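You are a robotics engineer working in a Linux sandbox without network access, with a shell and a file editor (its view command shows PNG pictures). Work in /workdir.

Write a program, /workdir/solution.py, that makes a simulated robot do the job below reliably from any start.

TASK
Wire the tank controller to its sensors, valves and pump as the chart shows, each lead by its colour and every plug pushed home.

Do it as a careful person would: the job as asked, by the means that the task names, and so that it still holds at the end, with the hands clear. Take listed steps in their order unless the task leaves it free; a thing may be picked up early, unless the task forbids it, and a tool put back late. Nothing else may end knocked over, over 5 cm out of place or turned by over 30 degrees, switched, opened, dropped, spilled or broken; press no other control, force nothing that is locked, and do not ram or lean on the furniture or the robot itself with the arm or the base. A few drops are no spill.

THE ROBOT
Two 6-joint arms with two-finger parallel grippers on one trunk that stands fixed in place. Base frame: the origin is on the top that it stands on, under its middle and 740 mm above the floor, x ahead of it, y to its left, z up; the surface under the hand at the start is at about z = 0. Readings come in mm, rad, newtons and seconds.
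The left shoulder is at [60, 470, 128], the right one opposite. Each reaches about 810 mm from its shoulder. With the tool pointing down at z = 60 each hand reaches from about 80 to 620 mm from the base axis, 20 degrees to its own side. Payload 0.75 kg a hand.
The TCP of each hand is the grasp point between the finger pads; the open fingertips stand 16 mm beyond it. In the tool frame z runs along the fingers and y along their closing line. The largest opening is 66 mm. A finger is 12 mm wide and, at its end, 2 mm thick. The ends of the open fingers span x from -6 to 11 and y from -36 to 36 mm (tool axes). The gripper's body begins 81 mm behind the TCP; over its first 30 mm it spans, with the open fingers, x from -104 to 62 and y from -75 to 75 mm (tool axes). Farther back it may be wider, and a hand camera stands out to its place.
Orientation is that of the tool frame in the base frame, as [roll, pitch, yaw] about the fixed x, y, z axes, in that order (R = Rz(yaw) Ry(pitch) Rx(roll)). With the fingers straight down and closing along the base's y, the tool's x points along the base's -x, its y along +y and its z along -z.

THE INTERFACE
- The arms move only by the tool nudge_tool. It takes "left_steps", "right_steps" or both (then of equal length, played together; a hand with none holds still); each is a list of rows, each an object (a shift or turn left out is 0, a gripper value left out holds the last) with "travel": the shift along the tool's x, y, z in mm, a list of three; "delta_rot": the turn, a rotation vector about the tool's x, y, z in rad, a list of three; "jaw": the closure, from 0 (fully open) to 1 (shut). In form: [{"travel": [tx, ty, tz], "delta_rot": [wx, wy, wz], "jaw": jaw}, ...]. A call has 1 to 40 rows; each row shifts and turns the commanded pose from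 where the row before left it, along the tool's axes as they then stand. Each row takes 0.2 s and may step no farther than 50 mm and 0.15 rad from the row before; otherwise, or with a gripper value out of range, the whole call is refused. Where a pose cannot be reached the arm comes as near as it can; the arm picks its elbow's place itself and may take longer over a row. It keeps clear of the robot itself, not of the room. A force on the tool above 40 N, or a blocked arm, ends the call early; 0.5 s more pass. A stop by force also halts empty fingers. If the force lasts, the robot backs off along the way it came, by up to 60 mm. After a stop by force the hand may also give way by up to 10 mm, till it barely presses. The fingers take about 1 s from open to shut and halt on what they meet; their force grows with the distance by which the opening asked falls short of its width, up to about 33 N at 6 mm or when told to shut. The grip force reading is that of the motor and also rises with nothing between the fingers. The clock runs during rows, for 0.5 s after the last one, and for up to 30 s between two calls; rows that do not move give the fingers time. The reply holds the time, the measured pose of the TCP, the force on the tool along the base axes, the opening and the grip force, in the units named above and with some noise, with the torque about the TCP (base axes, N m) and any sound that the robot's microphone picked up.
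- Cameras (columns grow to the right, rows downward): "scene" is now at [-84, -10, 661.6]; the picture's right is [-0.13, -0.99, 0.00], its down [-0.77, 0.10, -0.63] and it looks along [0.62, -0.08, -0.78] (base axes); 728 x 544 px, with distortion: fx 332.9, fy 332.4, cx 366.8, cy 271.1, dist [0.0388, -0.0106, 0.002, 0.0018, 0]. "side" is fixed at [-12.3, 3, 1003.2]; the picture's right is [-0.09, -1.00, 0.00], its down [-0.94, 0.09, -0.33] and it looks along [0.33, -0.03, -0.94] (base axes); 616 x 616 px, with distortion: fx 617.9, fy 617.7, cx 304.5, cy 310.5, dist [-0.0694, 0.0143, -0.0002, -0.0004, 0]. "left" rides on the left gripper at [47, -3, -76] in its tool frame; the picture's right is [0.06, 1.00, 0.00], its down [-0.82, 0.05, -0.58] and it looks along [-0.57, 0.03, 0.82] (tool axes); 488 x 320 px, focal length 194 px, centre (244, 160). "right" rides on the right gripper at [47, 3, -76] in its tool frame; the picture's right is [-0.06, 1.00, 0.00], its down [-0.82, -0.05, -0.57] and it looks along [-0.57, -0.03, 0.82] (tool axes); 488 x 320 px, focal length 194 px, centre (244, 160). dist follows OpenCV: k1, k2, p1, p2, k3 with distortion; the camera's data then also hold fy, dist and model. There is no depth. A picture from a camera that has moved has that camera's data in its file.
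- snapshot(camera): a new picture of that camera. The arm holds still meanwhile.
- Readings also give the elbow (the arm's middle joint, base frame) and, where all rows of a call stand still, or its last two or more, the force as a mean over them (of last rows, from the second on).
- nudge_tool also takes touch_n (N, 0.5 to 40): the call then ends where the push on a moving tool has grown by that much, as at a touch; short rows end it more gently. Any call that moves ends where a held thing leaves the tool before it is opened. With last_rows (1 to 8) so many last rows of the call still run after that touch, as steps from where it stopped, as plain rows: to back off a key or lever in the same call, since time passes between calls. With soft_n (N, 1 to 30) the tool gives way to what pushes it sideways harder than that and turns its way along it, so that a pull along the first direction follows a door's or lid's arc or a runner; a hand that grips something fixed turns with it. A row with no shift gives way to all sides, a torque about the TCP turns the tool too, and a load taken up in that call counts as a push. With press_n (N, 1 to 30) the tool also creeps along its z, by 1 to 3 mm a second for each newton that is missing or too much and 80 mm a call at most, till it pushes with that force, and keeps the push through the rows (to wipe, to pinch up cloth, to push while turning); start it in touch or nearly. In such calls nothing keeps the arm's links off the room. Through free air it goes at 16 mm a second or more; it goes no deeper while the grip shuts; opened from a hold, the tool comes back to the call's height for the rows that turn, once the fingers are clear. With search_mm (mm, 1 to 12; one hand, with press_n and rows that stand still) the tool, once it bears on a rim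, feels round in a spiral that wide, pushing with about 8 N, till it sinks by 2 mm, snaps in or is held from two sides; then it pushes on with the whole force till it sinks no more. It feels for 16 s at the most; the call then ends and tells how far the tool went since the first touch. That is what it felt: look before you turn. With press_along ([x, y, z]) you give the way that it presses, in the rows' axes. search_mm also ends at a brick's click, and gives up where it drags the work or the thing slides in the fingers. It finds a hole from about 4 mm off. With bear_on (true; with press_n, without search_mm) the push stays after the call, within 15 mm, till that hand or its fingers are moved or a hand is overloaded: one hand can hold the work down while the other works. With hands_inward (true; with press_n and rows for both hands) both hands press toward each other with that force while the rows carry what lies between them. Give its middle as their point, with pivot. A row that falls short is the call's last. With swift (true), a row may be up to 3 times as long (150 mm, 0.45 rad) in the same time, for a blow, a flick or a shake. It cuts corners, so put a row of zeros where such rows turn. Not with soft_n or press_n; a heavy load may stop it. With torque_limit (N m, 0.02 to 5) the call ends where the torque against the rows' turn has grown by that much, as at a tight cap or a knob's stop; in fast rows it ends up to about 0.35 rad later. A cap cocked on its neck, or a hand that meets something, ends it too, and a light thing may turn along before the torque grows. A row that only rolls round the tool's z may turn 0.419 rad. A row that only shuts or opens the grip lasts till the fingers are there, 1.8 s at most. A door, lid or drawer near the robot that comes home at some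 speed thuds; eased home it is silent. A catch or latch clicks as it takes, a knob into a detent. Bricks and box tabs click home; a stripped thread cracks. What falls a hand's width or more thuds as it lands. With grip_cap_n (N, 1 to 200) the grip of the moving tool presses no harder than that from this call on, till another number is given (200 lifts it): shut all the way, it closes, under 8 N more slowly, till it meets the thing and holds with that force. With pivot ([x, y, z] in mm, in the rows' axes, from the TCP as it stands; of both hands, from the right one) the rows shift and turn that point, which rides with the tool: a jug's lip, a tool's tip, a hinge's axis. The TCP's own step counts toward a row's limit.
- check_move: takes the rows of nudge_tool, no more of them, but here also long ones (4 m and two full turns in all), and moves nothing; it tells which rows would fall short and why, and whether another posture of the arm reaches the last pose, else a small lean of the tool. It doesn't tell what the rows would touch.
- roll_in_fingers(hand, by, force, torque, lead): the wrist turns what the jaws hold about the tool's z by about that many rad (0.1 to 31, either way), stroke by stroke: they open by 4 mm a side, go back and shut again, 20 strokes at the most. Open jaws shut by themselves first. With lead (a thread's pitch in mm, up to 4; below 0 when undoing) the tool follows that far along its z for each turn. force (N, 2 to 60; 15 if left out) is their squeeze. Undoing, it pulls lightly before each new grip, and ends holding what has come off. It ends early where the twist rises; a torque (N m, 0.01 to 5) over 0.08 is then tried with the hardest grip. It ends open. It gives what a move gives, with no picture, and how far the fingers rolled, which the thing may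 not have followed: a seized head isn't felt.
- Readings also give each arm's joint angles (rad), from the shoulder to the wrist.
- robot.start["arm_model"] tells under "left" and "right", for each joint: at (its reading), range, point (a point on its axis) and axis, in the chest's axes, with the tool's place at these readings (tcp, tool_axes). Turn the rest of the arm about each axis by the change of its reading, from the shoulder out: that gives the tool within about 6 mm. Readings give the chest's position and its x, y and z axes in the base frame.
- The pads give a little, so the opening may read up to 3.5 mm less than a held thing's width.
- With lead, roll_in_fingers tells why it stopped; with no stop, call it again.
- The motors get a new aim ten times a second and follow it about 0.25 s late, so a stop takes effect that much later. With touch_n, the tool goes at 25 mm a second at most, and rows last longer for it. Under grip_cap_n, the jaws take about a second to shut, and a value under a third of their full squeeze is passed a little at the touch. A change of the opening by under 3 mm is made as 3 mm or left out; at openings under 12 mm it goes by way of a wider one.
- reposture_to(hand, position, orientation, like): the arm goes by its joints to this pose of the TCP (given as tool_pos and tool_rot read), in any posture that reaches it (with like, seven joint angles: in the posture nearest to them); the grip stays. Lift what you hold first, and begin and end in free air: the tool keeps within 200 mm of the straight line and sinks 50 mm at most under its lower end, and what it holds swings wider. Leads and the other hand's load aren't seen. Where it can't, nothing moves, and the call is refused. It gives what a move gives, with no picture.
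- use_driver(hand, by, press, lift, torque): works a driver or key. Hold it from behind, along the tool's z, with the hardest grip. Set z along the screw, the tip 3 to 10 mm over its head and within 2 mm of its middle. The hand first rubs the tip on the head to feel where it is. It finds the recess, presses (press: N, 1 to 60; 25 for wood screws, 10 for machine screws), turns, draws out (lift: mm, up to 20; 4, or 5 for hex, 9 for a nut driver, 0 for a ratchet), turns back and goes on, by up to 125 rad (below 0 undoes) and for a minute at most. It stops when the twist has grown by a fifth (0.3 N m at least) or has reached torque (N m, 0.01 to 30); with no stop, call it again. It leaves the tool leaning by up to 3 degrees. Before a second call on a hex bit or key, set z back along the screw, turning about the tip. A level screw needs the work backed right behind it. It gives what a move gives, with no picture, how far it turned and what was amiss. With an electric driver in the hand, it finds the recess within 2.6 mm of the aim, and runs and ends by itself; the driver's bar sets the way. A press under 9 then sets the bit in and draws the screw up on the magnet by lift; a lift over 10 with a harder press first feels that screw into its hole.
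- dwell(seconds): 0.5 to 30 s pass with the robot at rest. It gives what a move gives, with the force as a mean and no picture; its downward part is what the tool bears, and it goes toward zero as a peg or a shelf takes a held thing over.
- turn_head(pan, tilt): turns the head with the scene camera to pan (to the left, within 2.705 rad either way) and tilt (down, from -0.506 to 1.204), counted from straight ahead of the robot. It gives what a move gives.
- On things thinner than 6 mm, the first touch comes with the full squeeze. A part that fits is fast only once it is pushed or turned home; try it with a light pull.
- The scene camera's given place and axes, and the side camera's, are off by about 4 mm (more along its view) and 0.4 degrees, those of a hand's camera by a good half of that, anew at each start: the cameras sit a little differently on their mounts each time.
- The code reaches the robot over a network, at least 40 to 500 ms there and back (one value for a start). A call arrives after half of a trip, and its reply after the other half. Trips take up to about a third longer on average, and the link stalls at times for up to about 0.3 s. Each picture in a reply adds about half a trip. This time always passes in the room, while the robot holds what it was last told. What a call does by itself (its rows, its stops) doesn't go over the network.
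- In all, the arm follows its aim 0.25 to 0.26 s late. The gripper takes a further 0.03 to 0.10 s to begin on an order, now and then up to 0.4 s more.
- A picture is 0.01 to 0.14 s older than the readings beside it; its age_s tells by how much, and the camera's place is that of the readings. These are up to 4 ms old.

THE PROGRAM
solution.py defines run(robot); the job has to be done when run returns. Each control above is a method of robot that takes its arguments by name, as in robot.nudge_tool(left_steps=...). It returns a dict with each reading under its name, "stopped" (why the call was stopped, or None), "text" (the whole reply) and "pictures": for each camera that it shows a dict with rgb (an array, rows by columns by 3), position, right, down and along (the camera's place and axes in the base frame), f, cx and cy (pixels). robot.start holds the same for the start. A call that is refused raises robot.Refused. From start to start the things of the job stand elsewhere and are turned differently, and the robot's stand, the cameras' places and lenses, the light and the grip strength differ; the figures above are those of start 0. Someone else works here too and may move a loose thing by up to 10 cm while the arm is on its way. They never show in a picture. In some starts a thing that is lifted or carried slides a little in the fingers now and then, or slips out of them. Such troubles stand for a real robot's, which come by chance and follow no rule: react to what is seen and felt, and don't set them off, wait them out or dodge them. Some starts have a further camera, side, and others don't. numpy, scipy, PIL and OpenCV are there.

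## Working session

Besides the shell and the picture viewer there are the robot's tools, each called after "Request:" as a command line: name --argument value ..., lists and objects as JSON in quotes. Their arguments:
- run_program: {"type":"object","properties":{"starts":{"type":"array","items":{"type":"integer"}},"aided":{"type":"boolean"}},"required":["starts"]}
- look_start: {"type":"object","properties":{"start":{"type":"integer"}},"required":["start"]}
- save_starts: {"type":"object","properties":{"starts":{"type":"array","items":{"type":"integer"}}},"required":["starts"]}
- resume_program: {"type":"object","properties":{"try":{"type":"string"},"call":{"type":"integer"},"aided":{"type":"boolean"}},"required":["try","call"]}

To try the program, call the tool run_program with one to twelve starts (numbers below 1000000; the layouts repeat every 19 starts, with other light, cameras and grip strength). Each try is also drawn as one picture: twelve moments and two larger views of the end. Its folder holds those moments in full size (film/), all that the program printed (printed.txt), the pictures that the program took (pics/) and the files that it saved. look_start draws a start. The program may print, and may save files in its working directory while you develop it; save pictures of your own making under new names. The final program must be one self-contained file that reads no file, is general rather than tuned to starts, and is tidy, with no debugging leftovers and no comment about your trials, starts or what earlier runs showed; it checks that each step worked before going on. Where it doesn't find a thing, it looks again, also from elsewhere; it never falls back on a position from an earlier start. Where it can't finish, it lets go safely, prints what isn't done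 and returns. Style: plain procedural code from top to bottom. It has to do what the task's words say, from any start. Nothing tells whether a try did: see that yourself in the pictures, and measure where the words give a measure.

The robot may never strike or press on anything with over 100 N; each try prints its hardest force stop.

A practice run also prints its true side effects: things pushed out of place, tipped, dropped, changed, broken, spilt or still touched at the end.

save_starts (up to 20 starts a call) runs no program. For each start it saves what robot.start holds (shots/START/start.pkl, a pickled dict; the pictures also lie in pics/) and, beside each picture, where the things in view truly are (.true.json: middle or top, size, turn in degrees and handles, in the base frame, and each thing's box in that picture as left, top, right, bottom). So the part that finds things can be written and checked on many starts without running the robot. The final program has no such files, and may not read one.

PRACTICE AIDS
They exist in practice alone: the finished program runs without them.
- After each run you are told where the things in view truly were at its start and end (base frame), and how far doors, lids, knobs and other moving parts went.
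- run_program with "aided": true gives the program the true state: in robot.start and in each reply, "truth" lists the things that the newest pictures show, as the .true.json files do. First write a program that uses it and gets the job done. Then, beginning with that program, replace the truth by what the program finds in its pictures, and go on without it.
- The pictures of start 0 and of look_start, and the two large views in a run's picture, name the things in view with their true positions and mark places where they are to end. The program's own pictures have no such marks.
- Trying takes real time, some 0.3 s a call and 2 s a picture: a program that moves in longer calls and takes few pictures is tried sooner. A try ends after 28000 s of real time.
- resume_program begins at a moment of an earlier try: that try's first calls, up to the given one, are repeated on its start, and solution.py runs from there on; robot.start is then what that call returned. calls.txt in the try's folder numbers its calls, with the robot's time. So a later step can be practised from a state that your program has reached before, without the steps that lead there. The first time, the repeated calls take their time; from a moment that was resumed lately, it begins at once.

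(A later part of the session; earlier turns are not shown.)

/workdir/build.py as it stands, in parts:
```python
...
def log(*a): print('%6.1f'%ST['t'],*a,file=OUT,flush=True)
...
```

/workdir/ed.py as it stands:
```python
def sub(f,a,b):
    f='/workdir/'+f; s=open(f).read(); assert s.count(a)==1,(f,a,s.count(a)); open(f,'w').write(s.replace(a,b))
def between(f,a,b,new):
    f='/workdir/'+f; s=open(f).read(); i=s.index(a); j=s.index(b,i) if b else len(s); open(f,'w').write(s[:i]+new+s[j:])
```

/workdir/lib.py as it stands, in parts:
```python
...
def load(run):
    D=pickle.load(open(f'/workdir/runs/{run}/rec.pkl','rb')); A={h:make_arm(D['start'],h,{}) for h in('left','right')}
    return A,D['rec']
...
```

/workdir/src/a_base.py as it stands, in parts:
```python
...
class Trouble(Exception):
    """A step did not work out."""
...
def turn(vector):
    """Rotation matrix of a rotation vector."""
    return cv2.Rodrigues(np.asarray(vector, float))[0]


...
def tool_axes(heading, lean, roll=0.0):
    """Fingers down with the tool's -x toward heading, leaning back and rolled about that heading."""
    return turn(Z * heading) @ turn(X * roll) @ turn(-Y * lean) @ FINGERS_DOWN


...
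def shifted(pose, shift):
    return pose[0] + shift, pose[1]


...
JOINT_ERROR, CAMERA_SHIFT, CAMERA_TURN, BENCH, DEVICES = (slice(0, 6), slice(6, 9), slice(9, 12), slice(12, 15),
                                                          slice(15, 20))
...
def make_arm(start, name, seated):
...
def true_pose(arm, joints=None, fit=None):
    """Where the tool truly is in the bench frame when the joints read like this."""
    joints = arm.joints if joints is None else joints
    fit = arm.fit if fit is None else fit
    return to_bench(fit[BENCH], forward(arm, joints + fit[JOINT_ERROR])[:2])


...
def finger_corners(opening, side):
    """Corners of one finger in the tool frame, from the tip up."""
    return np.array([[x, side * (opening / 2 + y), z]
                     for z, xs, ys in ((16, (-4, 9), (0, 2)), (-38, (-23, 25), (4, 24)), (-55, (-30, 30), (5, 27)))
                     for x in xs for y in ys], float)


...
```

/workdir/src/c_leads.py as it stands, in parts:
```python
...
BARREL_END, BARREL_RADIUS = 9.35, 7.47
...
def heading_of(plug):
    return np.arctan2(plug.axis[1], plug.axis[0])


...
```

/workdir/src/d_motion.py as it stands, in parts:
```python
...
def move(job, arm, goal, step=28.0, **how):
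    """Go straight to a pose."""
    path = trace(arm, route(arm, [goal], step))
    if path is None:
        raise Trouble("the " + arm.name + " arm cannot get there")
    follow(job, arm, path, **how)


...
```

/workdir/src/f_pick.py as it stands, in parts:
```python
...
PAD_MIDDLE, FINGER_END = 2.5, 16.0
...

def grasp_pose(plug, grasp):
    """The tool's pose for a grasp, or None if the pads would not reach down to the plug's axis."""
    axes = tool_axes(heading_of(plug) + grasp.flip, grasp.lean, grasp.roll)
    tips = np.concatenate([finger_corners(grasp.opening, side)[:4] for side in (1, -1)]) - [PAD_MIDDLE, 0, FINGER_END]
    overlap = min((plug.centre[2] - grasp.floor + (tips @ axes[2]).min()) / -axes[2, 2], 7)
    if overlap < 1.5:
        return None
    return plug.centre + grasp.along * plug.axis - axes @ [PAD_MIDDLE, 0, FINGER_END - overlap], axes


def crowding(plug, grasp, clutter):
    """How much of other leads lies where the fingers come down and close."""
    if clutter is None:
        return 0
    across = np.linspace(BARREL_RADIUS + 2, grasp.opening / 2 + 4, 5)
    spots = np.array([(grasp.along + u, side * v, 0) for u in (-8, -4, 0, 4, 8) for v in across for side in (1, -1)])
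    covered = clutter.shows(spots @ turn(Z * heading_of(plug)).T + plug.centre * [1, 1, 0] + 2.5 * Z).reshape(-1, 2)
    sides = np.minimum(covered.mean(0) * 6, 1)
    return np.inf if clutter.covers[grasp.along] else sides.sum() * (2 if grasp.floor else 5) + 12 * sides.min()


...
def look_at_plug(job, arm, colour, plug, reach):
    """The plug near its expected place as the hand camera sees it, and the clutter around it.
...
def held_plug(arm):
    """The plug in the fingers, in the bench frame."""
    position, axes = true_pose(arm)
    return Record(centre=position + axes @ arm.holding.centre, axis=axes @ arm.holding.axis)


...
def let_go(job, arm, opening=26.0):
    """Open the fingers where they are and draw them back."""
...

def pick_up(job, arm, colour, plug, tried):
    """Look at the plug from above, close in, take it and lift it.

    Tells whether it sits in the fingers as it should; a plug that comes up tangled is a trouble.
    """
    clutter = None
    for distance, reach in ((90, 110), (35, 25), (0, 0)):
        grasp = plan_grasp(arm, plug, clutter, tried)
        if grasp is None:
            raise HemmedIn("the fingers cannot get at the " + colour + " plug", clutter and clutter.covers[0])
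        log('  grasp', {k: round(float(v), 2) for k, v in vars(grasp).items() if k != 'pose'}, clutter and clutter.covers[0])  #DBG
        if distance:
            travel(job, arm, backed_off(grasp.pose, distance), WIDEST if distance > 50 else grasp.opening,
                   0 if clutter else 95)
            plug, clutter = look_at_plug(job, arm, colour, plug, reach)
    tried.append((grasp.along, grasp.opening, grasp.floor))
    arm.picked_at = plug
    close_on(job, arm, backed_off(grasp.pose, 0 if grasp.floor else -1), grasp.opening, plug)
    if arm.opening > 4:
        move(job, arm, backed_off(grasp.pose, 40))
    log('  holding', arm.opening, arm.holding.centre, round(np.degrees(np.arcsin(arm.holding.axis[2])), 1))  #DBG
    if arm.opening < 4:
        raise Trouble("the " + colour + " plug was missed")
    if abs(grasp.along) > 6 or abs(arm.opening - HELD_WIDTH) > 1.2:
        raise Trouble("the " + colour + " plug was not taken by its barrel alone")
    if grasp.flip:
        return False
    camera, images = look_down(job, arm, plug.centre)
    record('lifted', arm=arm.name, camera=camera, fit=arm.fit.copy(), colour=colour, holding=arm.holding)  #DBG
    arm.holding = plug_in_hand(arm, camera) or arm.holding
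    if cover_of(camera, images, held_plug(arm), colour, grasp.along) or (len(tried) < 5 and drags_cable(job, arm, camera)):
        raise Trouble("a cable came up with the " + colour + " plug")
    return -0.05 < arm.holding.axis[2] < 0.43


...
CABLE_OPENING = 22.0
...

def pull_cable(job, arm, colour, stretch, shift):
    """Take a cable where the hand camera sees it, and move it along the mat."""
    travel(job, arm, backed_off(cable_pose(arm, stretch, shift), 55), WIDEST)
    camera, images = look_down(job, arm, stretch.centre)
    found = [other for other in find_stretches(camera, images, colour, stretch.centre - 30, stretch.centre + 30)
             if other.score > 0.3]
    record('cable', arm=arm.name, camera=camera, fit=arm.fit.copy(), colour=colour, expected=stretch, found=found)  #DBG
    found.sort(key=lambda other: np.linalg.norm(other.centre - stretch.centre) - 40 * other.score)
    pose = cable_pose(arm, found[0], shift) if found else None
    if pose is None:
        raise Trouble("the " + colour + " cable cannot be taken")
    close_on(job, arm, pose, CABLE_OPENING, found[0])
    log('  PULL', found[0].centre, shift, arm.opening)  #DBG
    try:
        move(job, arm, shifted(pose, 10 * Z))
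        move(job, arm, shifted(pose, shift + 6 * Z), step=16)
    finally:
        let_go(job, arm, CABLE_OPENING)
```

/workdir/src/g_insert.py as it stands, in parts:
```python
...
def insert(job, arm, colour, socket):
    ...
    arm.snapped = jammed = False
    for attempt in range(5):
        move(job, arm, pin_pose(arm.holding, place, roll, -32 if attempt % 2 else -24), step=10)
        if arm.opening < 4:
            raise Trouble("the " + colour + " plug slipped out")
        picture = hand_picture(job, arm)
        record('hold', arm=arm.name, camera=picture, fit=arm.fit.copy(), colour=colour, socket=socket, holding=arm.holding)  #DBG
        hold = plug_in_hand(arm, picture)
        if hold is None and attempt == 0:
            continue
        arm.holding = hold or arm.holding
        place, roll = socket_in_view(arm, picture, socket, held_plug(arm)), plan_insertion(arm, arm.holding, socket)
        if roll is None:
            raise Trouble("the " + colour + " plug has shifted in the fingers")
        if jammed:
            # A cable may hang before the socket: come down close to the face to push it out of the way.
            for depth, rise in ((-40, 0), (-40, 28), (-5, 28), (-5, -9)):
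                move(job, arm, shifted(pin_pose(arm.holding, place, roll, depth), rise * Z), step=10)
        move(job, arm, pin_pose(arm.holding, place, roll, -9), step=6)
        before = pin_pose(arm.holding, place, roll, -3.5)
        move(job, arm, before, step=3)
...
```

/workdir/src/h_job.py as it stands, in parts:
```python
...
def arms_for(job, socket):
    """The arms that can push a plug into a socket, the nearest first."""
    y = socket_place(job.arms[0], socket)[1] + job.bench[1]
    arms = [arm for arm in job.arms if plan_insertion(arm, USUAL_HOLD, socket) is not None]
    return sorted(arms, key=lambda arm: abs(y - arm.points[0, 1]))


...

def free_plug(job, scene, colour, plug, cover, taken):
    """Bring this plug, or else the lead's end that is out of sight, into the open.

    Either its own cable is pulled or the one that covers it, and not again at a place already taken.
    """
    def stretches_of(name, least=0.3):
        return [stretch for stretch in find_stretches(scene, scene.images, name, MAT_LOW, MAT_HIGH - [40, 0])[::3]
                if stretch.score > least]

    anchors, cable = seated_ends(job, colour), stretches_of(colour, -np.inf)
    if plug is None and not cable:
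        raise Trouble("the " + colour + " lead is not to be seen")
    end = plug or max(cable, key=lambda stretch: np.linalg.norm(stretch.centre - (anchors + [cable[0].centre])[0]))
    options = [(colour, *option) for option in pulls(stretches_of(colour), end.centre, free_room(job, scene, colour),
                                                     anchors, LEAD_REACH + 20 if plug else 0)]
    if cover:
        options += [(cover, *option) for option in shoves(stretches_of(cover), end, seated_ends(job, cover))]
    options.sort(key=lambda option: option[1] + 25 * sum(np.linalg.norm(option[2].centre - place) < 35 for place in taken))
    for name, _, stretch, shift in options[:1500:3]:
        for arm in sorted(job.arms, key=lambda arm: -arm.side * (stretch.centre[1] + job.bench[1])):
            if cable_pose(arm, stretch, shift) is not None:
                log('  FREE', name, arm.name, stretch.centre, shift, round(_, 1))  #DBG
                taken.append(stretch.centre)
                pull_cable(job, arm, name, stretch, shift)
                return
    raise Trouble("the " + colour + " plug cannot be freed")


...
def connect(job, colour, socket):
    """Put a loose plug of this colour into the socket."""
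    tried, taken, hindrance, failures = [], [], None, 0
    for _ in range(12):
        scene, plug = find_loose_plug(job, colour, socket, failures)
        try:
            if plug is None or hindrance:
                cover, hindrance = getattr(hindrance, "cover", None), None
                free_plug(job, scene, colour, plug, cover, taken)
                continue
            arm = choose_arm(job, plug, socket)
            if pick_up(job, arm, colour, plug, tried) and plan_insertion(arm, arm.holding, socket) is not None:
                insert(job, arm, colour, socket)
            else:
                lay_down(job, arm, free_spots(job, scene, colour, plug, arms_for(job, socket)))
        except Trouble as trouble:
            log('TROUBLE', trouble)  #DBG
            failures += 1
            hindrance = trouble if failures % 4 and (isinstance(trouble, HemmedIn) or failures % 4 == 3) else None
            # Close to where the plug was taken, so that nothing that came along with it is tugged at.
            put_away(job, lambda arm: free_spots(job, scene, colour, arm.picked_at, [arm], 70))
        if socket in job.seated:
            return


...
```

```bash
cd /workdir; cat lib.py | head -40; cat > t31.py <<'E'
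import sys,pickle
exec(open('lib.py').read())
D=pickle.load(open('runs/%s/rec.pkl'%sys.argv[1],'rb'));R=D['rec']
arms={n:make_arm(D['start'],n,{}) for n in('left','right')}
for r in R:
    if r['kind']=='fit': arms[r['arm']].fit=r['fit']
for r in R:
    if r['kind']=='move' and float(sys.argv[2])<r['t']<float(sys.argv[3]):
        a=arms[r['arm']]
        print('%.1f'%r['t'],r['arm'],'from',true_pose(a,r['before'])[0].round(),'goal',true_pose(a,r['path'][-1])[0].round(),'got',true_pose(a,r['joints'])[0].round(),'n',len(r['path']),'j',r['joints'].round(2).tolist())
        if len(sys.argv)>4: print('     ',[true_pose(a,p)[0].round().tolist() for p in r['path']])
print(arms['left'].fit[BENCH])
E
python3 t31.py 020_start31 366 392; python3 t31.py 020_start31 466 484 1; sed -n 157,200p runs/020_start31/log.txt | grep TEXT | cut -c1-400
```

```text
import pickle,sys,glob,json,time,os
for f in sorted(glob.glob('/workdir/src/*.py')): exec(compile(open(f).read(),f,'exec'))
from dv import save,up,mont
np.set_printoptions(precision=2,suppress=True,linewidth=200)
VERB=[True]
def log(*a):
    if VERB[0]: print(*a)
def record(*a,**k): pass
def views(s):
    D=pickle.load(open(f'runs/011_start{s}/log.pkl','rb')); S=pickle.load(open(f'shots/{s}/start.pkl','rb'))
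    A={h:make_arm(S,h,{}) for h in('left','right')}; V=[]
    for l in D['log']:
        if l['kind']=='snap':
            c=make_camera(l['pic']); c.tag=l['tag']; c.hand=l['cam']; c.truth=l['truth']
            if l['cam']!='scene':
                a=A[l['cam']]; note_readings(a,l['r']); ax=c.axes@a.mount[1].T
                c.joints=inverse(a,(c.position-ax@a.mount[0],ax),a.joints)[0]; c.opening=a.opening
            V.append(c)
    return A,V,D
def gam(im,g=.7): return (255*(np.clip(im,0,255)/255)**g).astype(np.uint8)[...,::-1].copy()
def inb(b,c): return placed(c,*to_bench(b,(c.position,c.axes)))
def load(run):
    D=pickle.load(open(f'/workdir/runs/{run}/rec.pkl','rb')); A={h:make_arm(D['start'],h,{}) for h in('left','right')}
    return A,D['rec']
def crop(im,p,r=50,k=3):
    im=cv2.copyMakeBorder(im,r,r,r,r,cv2.BORDER_CONSTANT); x,y=np.round(p).astype(int); x=np.clip(x,0,im.shape[1]-2*r-1); y=np.clip(y,0,im.shape[0]-2*r-1)
    return up(im[y:y+2*r,x:x+2*r],k), (lambda q:((np.asarray(q)-[x-r,y-r]+.5)*k-.5))
def dots(im,P,col=(255,0,255)):
    for p in P: cv2.circle(im,tuple(np.round(p).astype(int)),1,col,-1)
def txt(im,t,y=12): cv2.putText(im,t,(2,y),0,.42,(0,255,255),1)
def topview(sc,y0=520,n=860,k=1.2,x0=60,m=300):
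    top=gam(rectify(sc,sc.rgb,np.array([x0,y0,2.5]),-k*Y,-k*X,(n,m))); return top,(lambda p:np.array([(y0-p[1])/k,(x0-p[0])/k]))
def recs(run): return pickle.load(open(f'/workdir/runs/{run}/rec.pkl','rb'))['rec']
366.9 left from [-91. -22.  34.] goal [-90. -24.  33.] got [-91. -24.  33.] n 1 j [1.0, 0.59, 1.38, 0.19, 0.93, -0.67]
368.5 left from [-91. -24.  33.] goal [-90. -29.  15.] got [-89. -29.  18.] n 4 j [1.01, 0.63, 1.36, 0.18, 0.91, -0.66]
371.0 left from [-91. -31.  18.] goal [-90. -29.  25.] got [-92. -29.  23.] n 1 j [1.01, 0.62, 1.37, 0.18, 0.92, -0.65]
373.5 left from [-92. -29.  23.] goal [-140. -149.   21.] got [ -94. -123.   19.] n 9 j [1.12, 0.98, 0.69, 0.09, 1.23, -0.43]
383.3 left from [ -91. -124.   19.] goal [ -92. -115.   63.] got [ -90. -115.   64.] n 3 j [1.1, 0.92, 0.66, 0.09, 1.32, -0.43]
386.4 left from [-108. -110.   79.] goal [-152.  438.  265.] got [-113.  -95.   67.] n 25 j [1.13, 0.97, 0.55, 0.07, 1.55, -0.34]
[417.83  33.86   0.01]
466.4 right from [-160. -181.   33.] goal [-160. -179.   15.] got [-161. -180.   17.] n 4 j [0.97, 0.25, 2.0, 0.12, 0.84, -1.04]
      [[-160.0, -181.0, 30.0], [-160.0, -180.0, 24.0], [-160.0, -179.0, 18.0], [-160.0, -179.0, 15.0]]
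468.8 right from [-161. -179.   17.] goal [-160. -179.   25.] got [-161. -178.   26.] n 1 j [0.97, 0.24, 1.98, 0.12, 0.87, -1.04]
      [[-160.0, -179.0, 25.0]]
472.0 right from [-161. -178.   26.] goal [ -91. -345.   21.] got [ -95. -322.   28.] n 12 j [0.52, 0.07, 2.21, 0.17, 0.82, -1.6]
      [[-159.0, -181.0, 26.0], [-156.0, -190.0, 25.0], [-150.0, -203.0, 25.0], [-143.0, -220.0, 25.0], [-135.0, -240.0, 24.0], [-126.0, -262.0, 23.0], [-117.0, -284.0, 23.0], [-109.0, -304.0, 22.0], [-102.0, -321.0, 22.0], [-96.0, -334.0, 21.0], [-93.0, -343.0, 21.0], [-91.0, -345.0, 21.0]]
475.1 right from [ -94. -327.   28.] goal [ -93. -333.   73.] got [ -94. -324.   73.] n 3 j [0.5, -0.02, 2.15, 0.17, 0.97, -1.61]
      [[-94.0, -329.0, 39.0], [-93.0, -331.0, 62.0], [-93.0, -333.0, 73.0]]
477.7 right from [ -94. -324.   73.] goal [-159. -501.  265.] got [-123. -310.  133.] n 25 j [0.57, -0.15, 2.08, 0.18, 1.19, -1.48]
      [[-94.0, -324.0, 87.0], [-94.0, -324.0, 116.0], [-94.0, -324.0, 130.0], [-95.0, -325.0, 131.0], [-96.0, -328.0, 133.0], [-97.0, -333.0, 137.0], [-100.0, -339.0, 142.0], [-103.0, -347.0, 148.0], [-107.0, -357.0, 155.0], [-111.0, -368.0, 164.0], [-115.0, -380.0, 173.0], [-120.0, -393.0, 182.0], [-124.0, -406.0, 192.0], [-129.0, -419.0, 203.0], [-134.0, -432.0, 213.0], [-139.0, -445.0, 222.0], [-143.0, -457.0, 231.0], [-147.0, -467.0, 240.0], [-151.0, -477.0, 247.0], [-154.0, -485.0, 253.0], [-156.0, -492.0, 258.0], [-158.0, -497.0, 262.0], [-159.0, -500.0, 264.0], [-159.0, -501.0, 265.0], [-159.0, -501.0, 265.0]]
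[417.83  33.86   0.01]
```

```bash
cd /workdir; cp -r src src_020; cat > e1.py <<'E'
from ed import *
F='src/f_pick.py'
between(F,'def grasp_pose(','def crowding(','''def grasp_pose(plug, grasp):
    """The tool's pose for a grasp, or None if the pads would not reach down to the axis of a plug on the mat."""
    axes = tool_axes(heading_of(plug) + grasp.flip, grasp.lean + np.cos(grasp.flip) * plug.axis[2], grasp.roll)
    tips = np.concatenate([finger_corners(grasp.opening, side)[:4] for side in (1, -1)]) - [PAD_MIDDLE, 0, FINGER_END]
    lowest = grasp.floor - (tips @ axes[2]).min()
    if BARREL_RADIUS - lowest < 1.5:
        return None
    overlap = min((plug.centre[2] - lowest) / -axes[2, 2], 7)
    return plug.centre + grasp.along * plug.axis - axes @ [PAD_MIDDLE, 0, FINGER_END - overlap], axes


''')
sub(F,'''def pick_up(job, arm, colour, plug, tried):
    """Look at the plug from above, close in, take it and lift it.

    Tells whether it sits in the fingers as it should; a plug that comes up tangled is a trouble.
    """
    clutter = None
''','''def pick_up(job, arm, colour, plug, history):
    """Look at the plug from above, close in, take it and lift it.

    Tells whether it sits in the fingers as it should; a plug that comes up tangled is a trouble.
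    A stiff cable can hold the pin up off the mat: that shows only in the hand, and is kept in the history.
    """
    clutter, tried = None, history.grasps
''')
sub(F,'''            plug, clutter = look_at_plug(job, arm, colour, plug, reach)
''','''            plug, clutter = look_at_plug(job, arm, colour, plug, reach)
            plug.axis = turn(Z * heading_of(plug)) @ turn(-Y * history.pitch * (plug.centre[2] > 10)) @ X
''')
sub(F,'''        raise Trouble("a cable came up with the " + colour + " plug")
''','''        raise Trouble("a cable came up with the " + colour + " plug")
    history.pitch = np.clip(held_plug(arm).axis[2], 0, 0.3)
''')
between(F,"    try:\n        move(job, arm, shifted(pose, 10 * Z))",None,'''    try:
        drag(job, arm, shifted(pose, 10 * Z), shift)
    finally:
        let_go(job, arm, CABLE_OPENING)
''')
sub(F,'''def pull_cable(job,''','''def drag(job, arm, start, shift):
    """Move the shut hand in short legs; where a taut cable holds it back, slacken that cable again."""
    count = int(np.linalg.norm(shift) / 22) + 1
    for leg in range(count + 1):
        goal = shifted(start, shift * leg / count)
        move(job, arm, goal, step=12, free=False)
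        log('  drag', (true_pose(arm)[0] - goal[0]).round(1))  #DBG
        if arm.stopped or np.linalg.norm(true_pose(arm)[0] - goal[0]) > 8:
            move(job, arm, shifted(start, shift * max(leg - 3, 0) / count), free=False)
            raise Trouble("a cable holds the " + arm.name + " hand back")


def pull_cable(job,''')
G='src/g_insert.py'
sub(G,'''        if hold is None and attempt == 0:
            continue
''','''        if hold is None and attempt == 0:
            continue
        if hold is None and attempt > 1:
            break
''')
H='src/h_job.py'
sub(H,'''    tried, taken, hindrance, failures = [], [], None, 0
''','''    history, hindrance, failures = Record(grasps=[], pulls=[], pitch=0.0), None, 0
''')
sub(H,"free_plug(job, scene, colour, plug, cover, taken)\n                continue","free_plug(job, scene, colour, plug, cover, history.pulls)\n                continue")
sub(H,"pick_up(job, arm, colour, plug, tried) and","pick_up(job, arm, colour, plug, history) and")
sub(H,"plug, arms_for(job, socket)))","plug, arms_for(job, socket) or job.arms))")
E
python3 e1.py; python3 build.py 1500; cat src/e_survey.py
```

```text
1752 lines


# ---------------------------------------------------------------- surveying the bench and reading the chart

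HEAD_VIEWS = ((0.0, 0.95), (0.15, 0.8), (-0.15, 0.85), (0.0, 1.1))


def find_bench(job):
    """Set up the bench frame from a picture of the head camera."""
    for view in HEAD_VIEWS:
        camera = head_picture(job, *view)
        place = find_controller(camera)
        if place is not None:
            devices = find_devices(placed(camera, *to_bench(place, (camera.position, camera.axes))))
            if devices is not None:
                job.bench = place
                for arm in job.arms:
                    arm.fit[BENCH], arm.fit[DEVICES] = place, devices
                    arm.first_fit = arm.fit.copy()
                log('bench', place, np.array(devices))  #DBG
                return
    raise Trouble("the controller and its five devices were not found")


def view_pose(arm, target, distance, heading, lean, bias):
    """A pose near the wanted one from which the hand camera sees target, bias off the tool's z; or None."""
    points = hand_points(WIDEST)
    for less, aside, roll in sorted(product((0, 0.12, 0.24, -0.12), (0, 40, 80, 120), (0, 0.2)),
                                    key=lambda c: 3 * abs(c[0]) + c[1] / 100 + c[2]):
        axes = tool_axes(heading, lean - less, -arm.side * roll)
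        sight = distance * np.array([-np.sin(bias), 0, np.cos(bias)])
        pose = (target + arm.side * aside * Y - axes @ (arm.mount[0] + sight), axes)
        if pose[0][2] > 70 and clearance(arm, [pose], points)[0] > 25 and posture(arm, pose) is not None:
            return pose
    return None


def look_at(job, arm, y, distance, heading, lean, bias):
    """Add a view of the equipment at y to the arm's calibration; gives the picture if that worked."""
    pose = view_pose(arm, np.array([0, y, 50.0]), distance, heading, lean, bias)
    if pose is None:
        log('no view pose', arm.name, y, distance, heading, lean)  #DBG
        return None
    try:
        travel(job, arm, pose, WIDEST, rest=1)
    except Trouble:
        return None
    camera = hand_picture(job, arm)
    record('view', arm=arm.name, camera=camera)  #DBG
    return camera if add_view(arm, camera) else None


def ink(grey):
    """Writing without the shading of its ground."""
    grey = np.log(grey.astype(np.float32) + 10)
    return cv2.GaussianBlur(grey, (0, 0), 0.8) - cv2.GaussianBlur(grey, (0, 0), sigmaX=7, sigmaY=0.8)


def name_picture(arm, camera, socket):
    """The name on a device's front, cut out tightly; None if a finger hides it."""
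    corner = np.array([0, socket_places(arm.fit)[socket] + 29.5, NAME_HEIGHT + 5])
    grey, free = (rectify(on_hand(arm, camera), image, corner, -0.4 * Y, -0.4 * Z, (148, 26))
                  for image in (camera.rgb.mean(2), free_of_fingers(arm, camera, 1)))
    return ink(grey) if free.min() > 0.9 else None


def survey(job, arm):
    """Calibrate the arm on the controller, and take the names of the devices on its side."""
    side = arm.side
    for y, distance, heading, lean, bias in ((20, 210, 0, 0.6, 0.15), (20, 190, -0.6, 0.5, 0.3), (50, 190, 0.45, 0.5, 0.3),
                                             (46, 170, 0, 0.2, 0.6), (92, 150, 0, 0.4, 0.35)):
        look_at(job, arm, side * y, distance, side * heading, lean, bias)
    sockets = [socket for socket in range(PORTS, 2 * PORTS) if socket_places(arm.fit)[socket] * side > 0]
    for socket in sockets[::-side]:
        for distance, heading, lean in ((165, 0, 0.45), (180, 0.3, 0.4), (190, -0.3, 0.3)):
            camera = look_at(job, arm, socket_places(arm.fit)[socket], distance, heading, lean, 0.22)
            job.names[socket] = None if camera is None else name_picture(arm, camera, socket)
            if job.names[socket] is not None:
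                break
        else:
            raise Trouble("a device's name could not be read")
    if len(arm.views) < 4:
        raise Trouble("the " + arm.name + " hand's camera did not find the equipment")
    log('fit', arm.name, np.degrees(arm.fit[:6]), arm.fit[6:9], arm.fit[12:])  #DBG
    record('fit', arm=arm.name, fit=arm.fit.copy())  #DBG


def chart_rows(camera):
    """For each port from the top, the hue of its bar and a picture of its device's name; or None."""
    slope = turn(0.45 * Y) @ Z
    chart = rectify(camera, camera.rgb, np.array([130, 400, 0]) + 460 * slope, -Y, -slope, (800, 440))
    teal = (tealness(chart) - np.median(tealness(chart)) > 0.4).astype(np.uint8)
    cv2.drawContours(teal, cv2.findContours(teal, cv2.RETR_EXTERNAL, cv2.CHAIN_APPROX_SIMPLE)[0], -1, 1, -1)
    teal = cv2.morphologyEx(cv2.morphologyEx(teal, cv2.MORPH_CLOSE, np.ones((1, 21))), cv2.MORPH_OPEN, np.ones((21, 1)))
    boxes = cv2.connectedComponentsWithStats(teal)[2]
    cells = sorted(((y + h / 2, x + w / 2) for x, y, w, h, _ in boxes if 65 < w < 130 and 25 < h < 55))
    if len(cells) != PORTS:
        return None
    pitch = (cells[-1][0] - cells[0][0]) / (PORTS - 1)
    rows = []
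    for y, x in cells:
        def part(left, right, top, bottom):
            return chart[int(y + top * pitch):int(y + bottom * pitch), int(x + left * pitch):int(x + right * pitch)]
        name = part(4.3, 7.9, -0.5, 0.5)
        tint = np.log((np.median(part(1.5, 4, 0.12, 0.24), (0, 1)) + 8) / (np.median(name, (0, 1)) + 8))
        rows.append((tint - tint.mean(), ink(cv2.resize(name.mean(2), None, fx=60 / pitch, fy=60 / pitch))))
    return rows


def resemblance(name, written):
    """How well a device's name matches the one written in a row of the chart."""
    return max(cv2.matchTemplate(written, cv2.resize(name, None, fx=scale, fy=scale * stretch), cv2.TM_CCOEFF_NORMED).max()
               for scale in np.arange(0.92, 1.2, 0.015) for stretch in (0.9, 1.0, 1.1))


def read_chart(job):
    """The colour, port and device of every lead."""
    for view in HEAD_VIEWS:
        rows = chart_rows(head_picture(job, *view))
        if rows is None:
            continue
        tints = np.array(list(TINTS.values()))
        colours = linear_sum_assignment([np.linalg.norm(tints - tint, axis=1) for tint, _ in rows])[1]
        scores = np.array([[resemblance(job.names[PORTS + k], written) for k in range(PORTS)] for _, written in rows])
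        devices = linear_sum_assignment(scores, maximize=True)[1]
        log('chart', colours, devices, '\n', scores)  #DBG
        if (scores.argmax(1) == devices).sum() >= PORTS - 1:
            return [Record(colour=list(TINTS)[colour], port=port, device=PORTS + int(device))
                    for port, (colour, device) in enumerate(zip(colours, devices))]
    raise Trouble("the chart could not be read")
```

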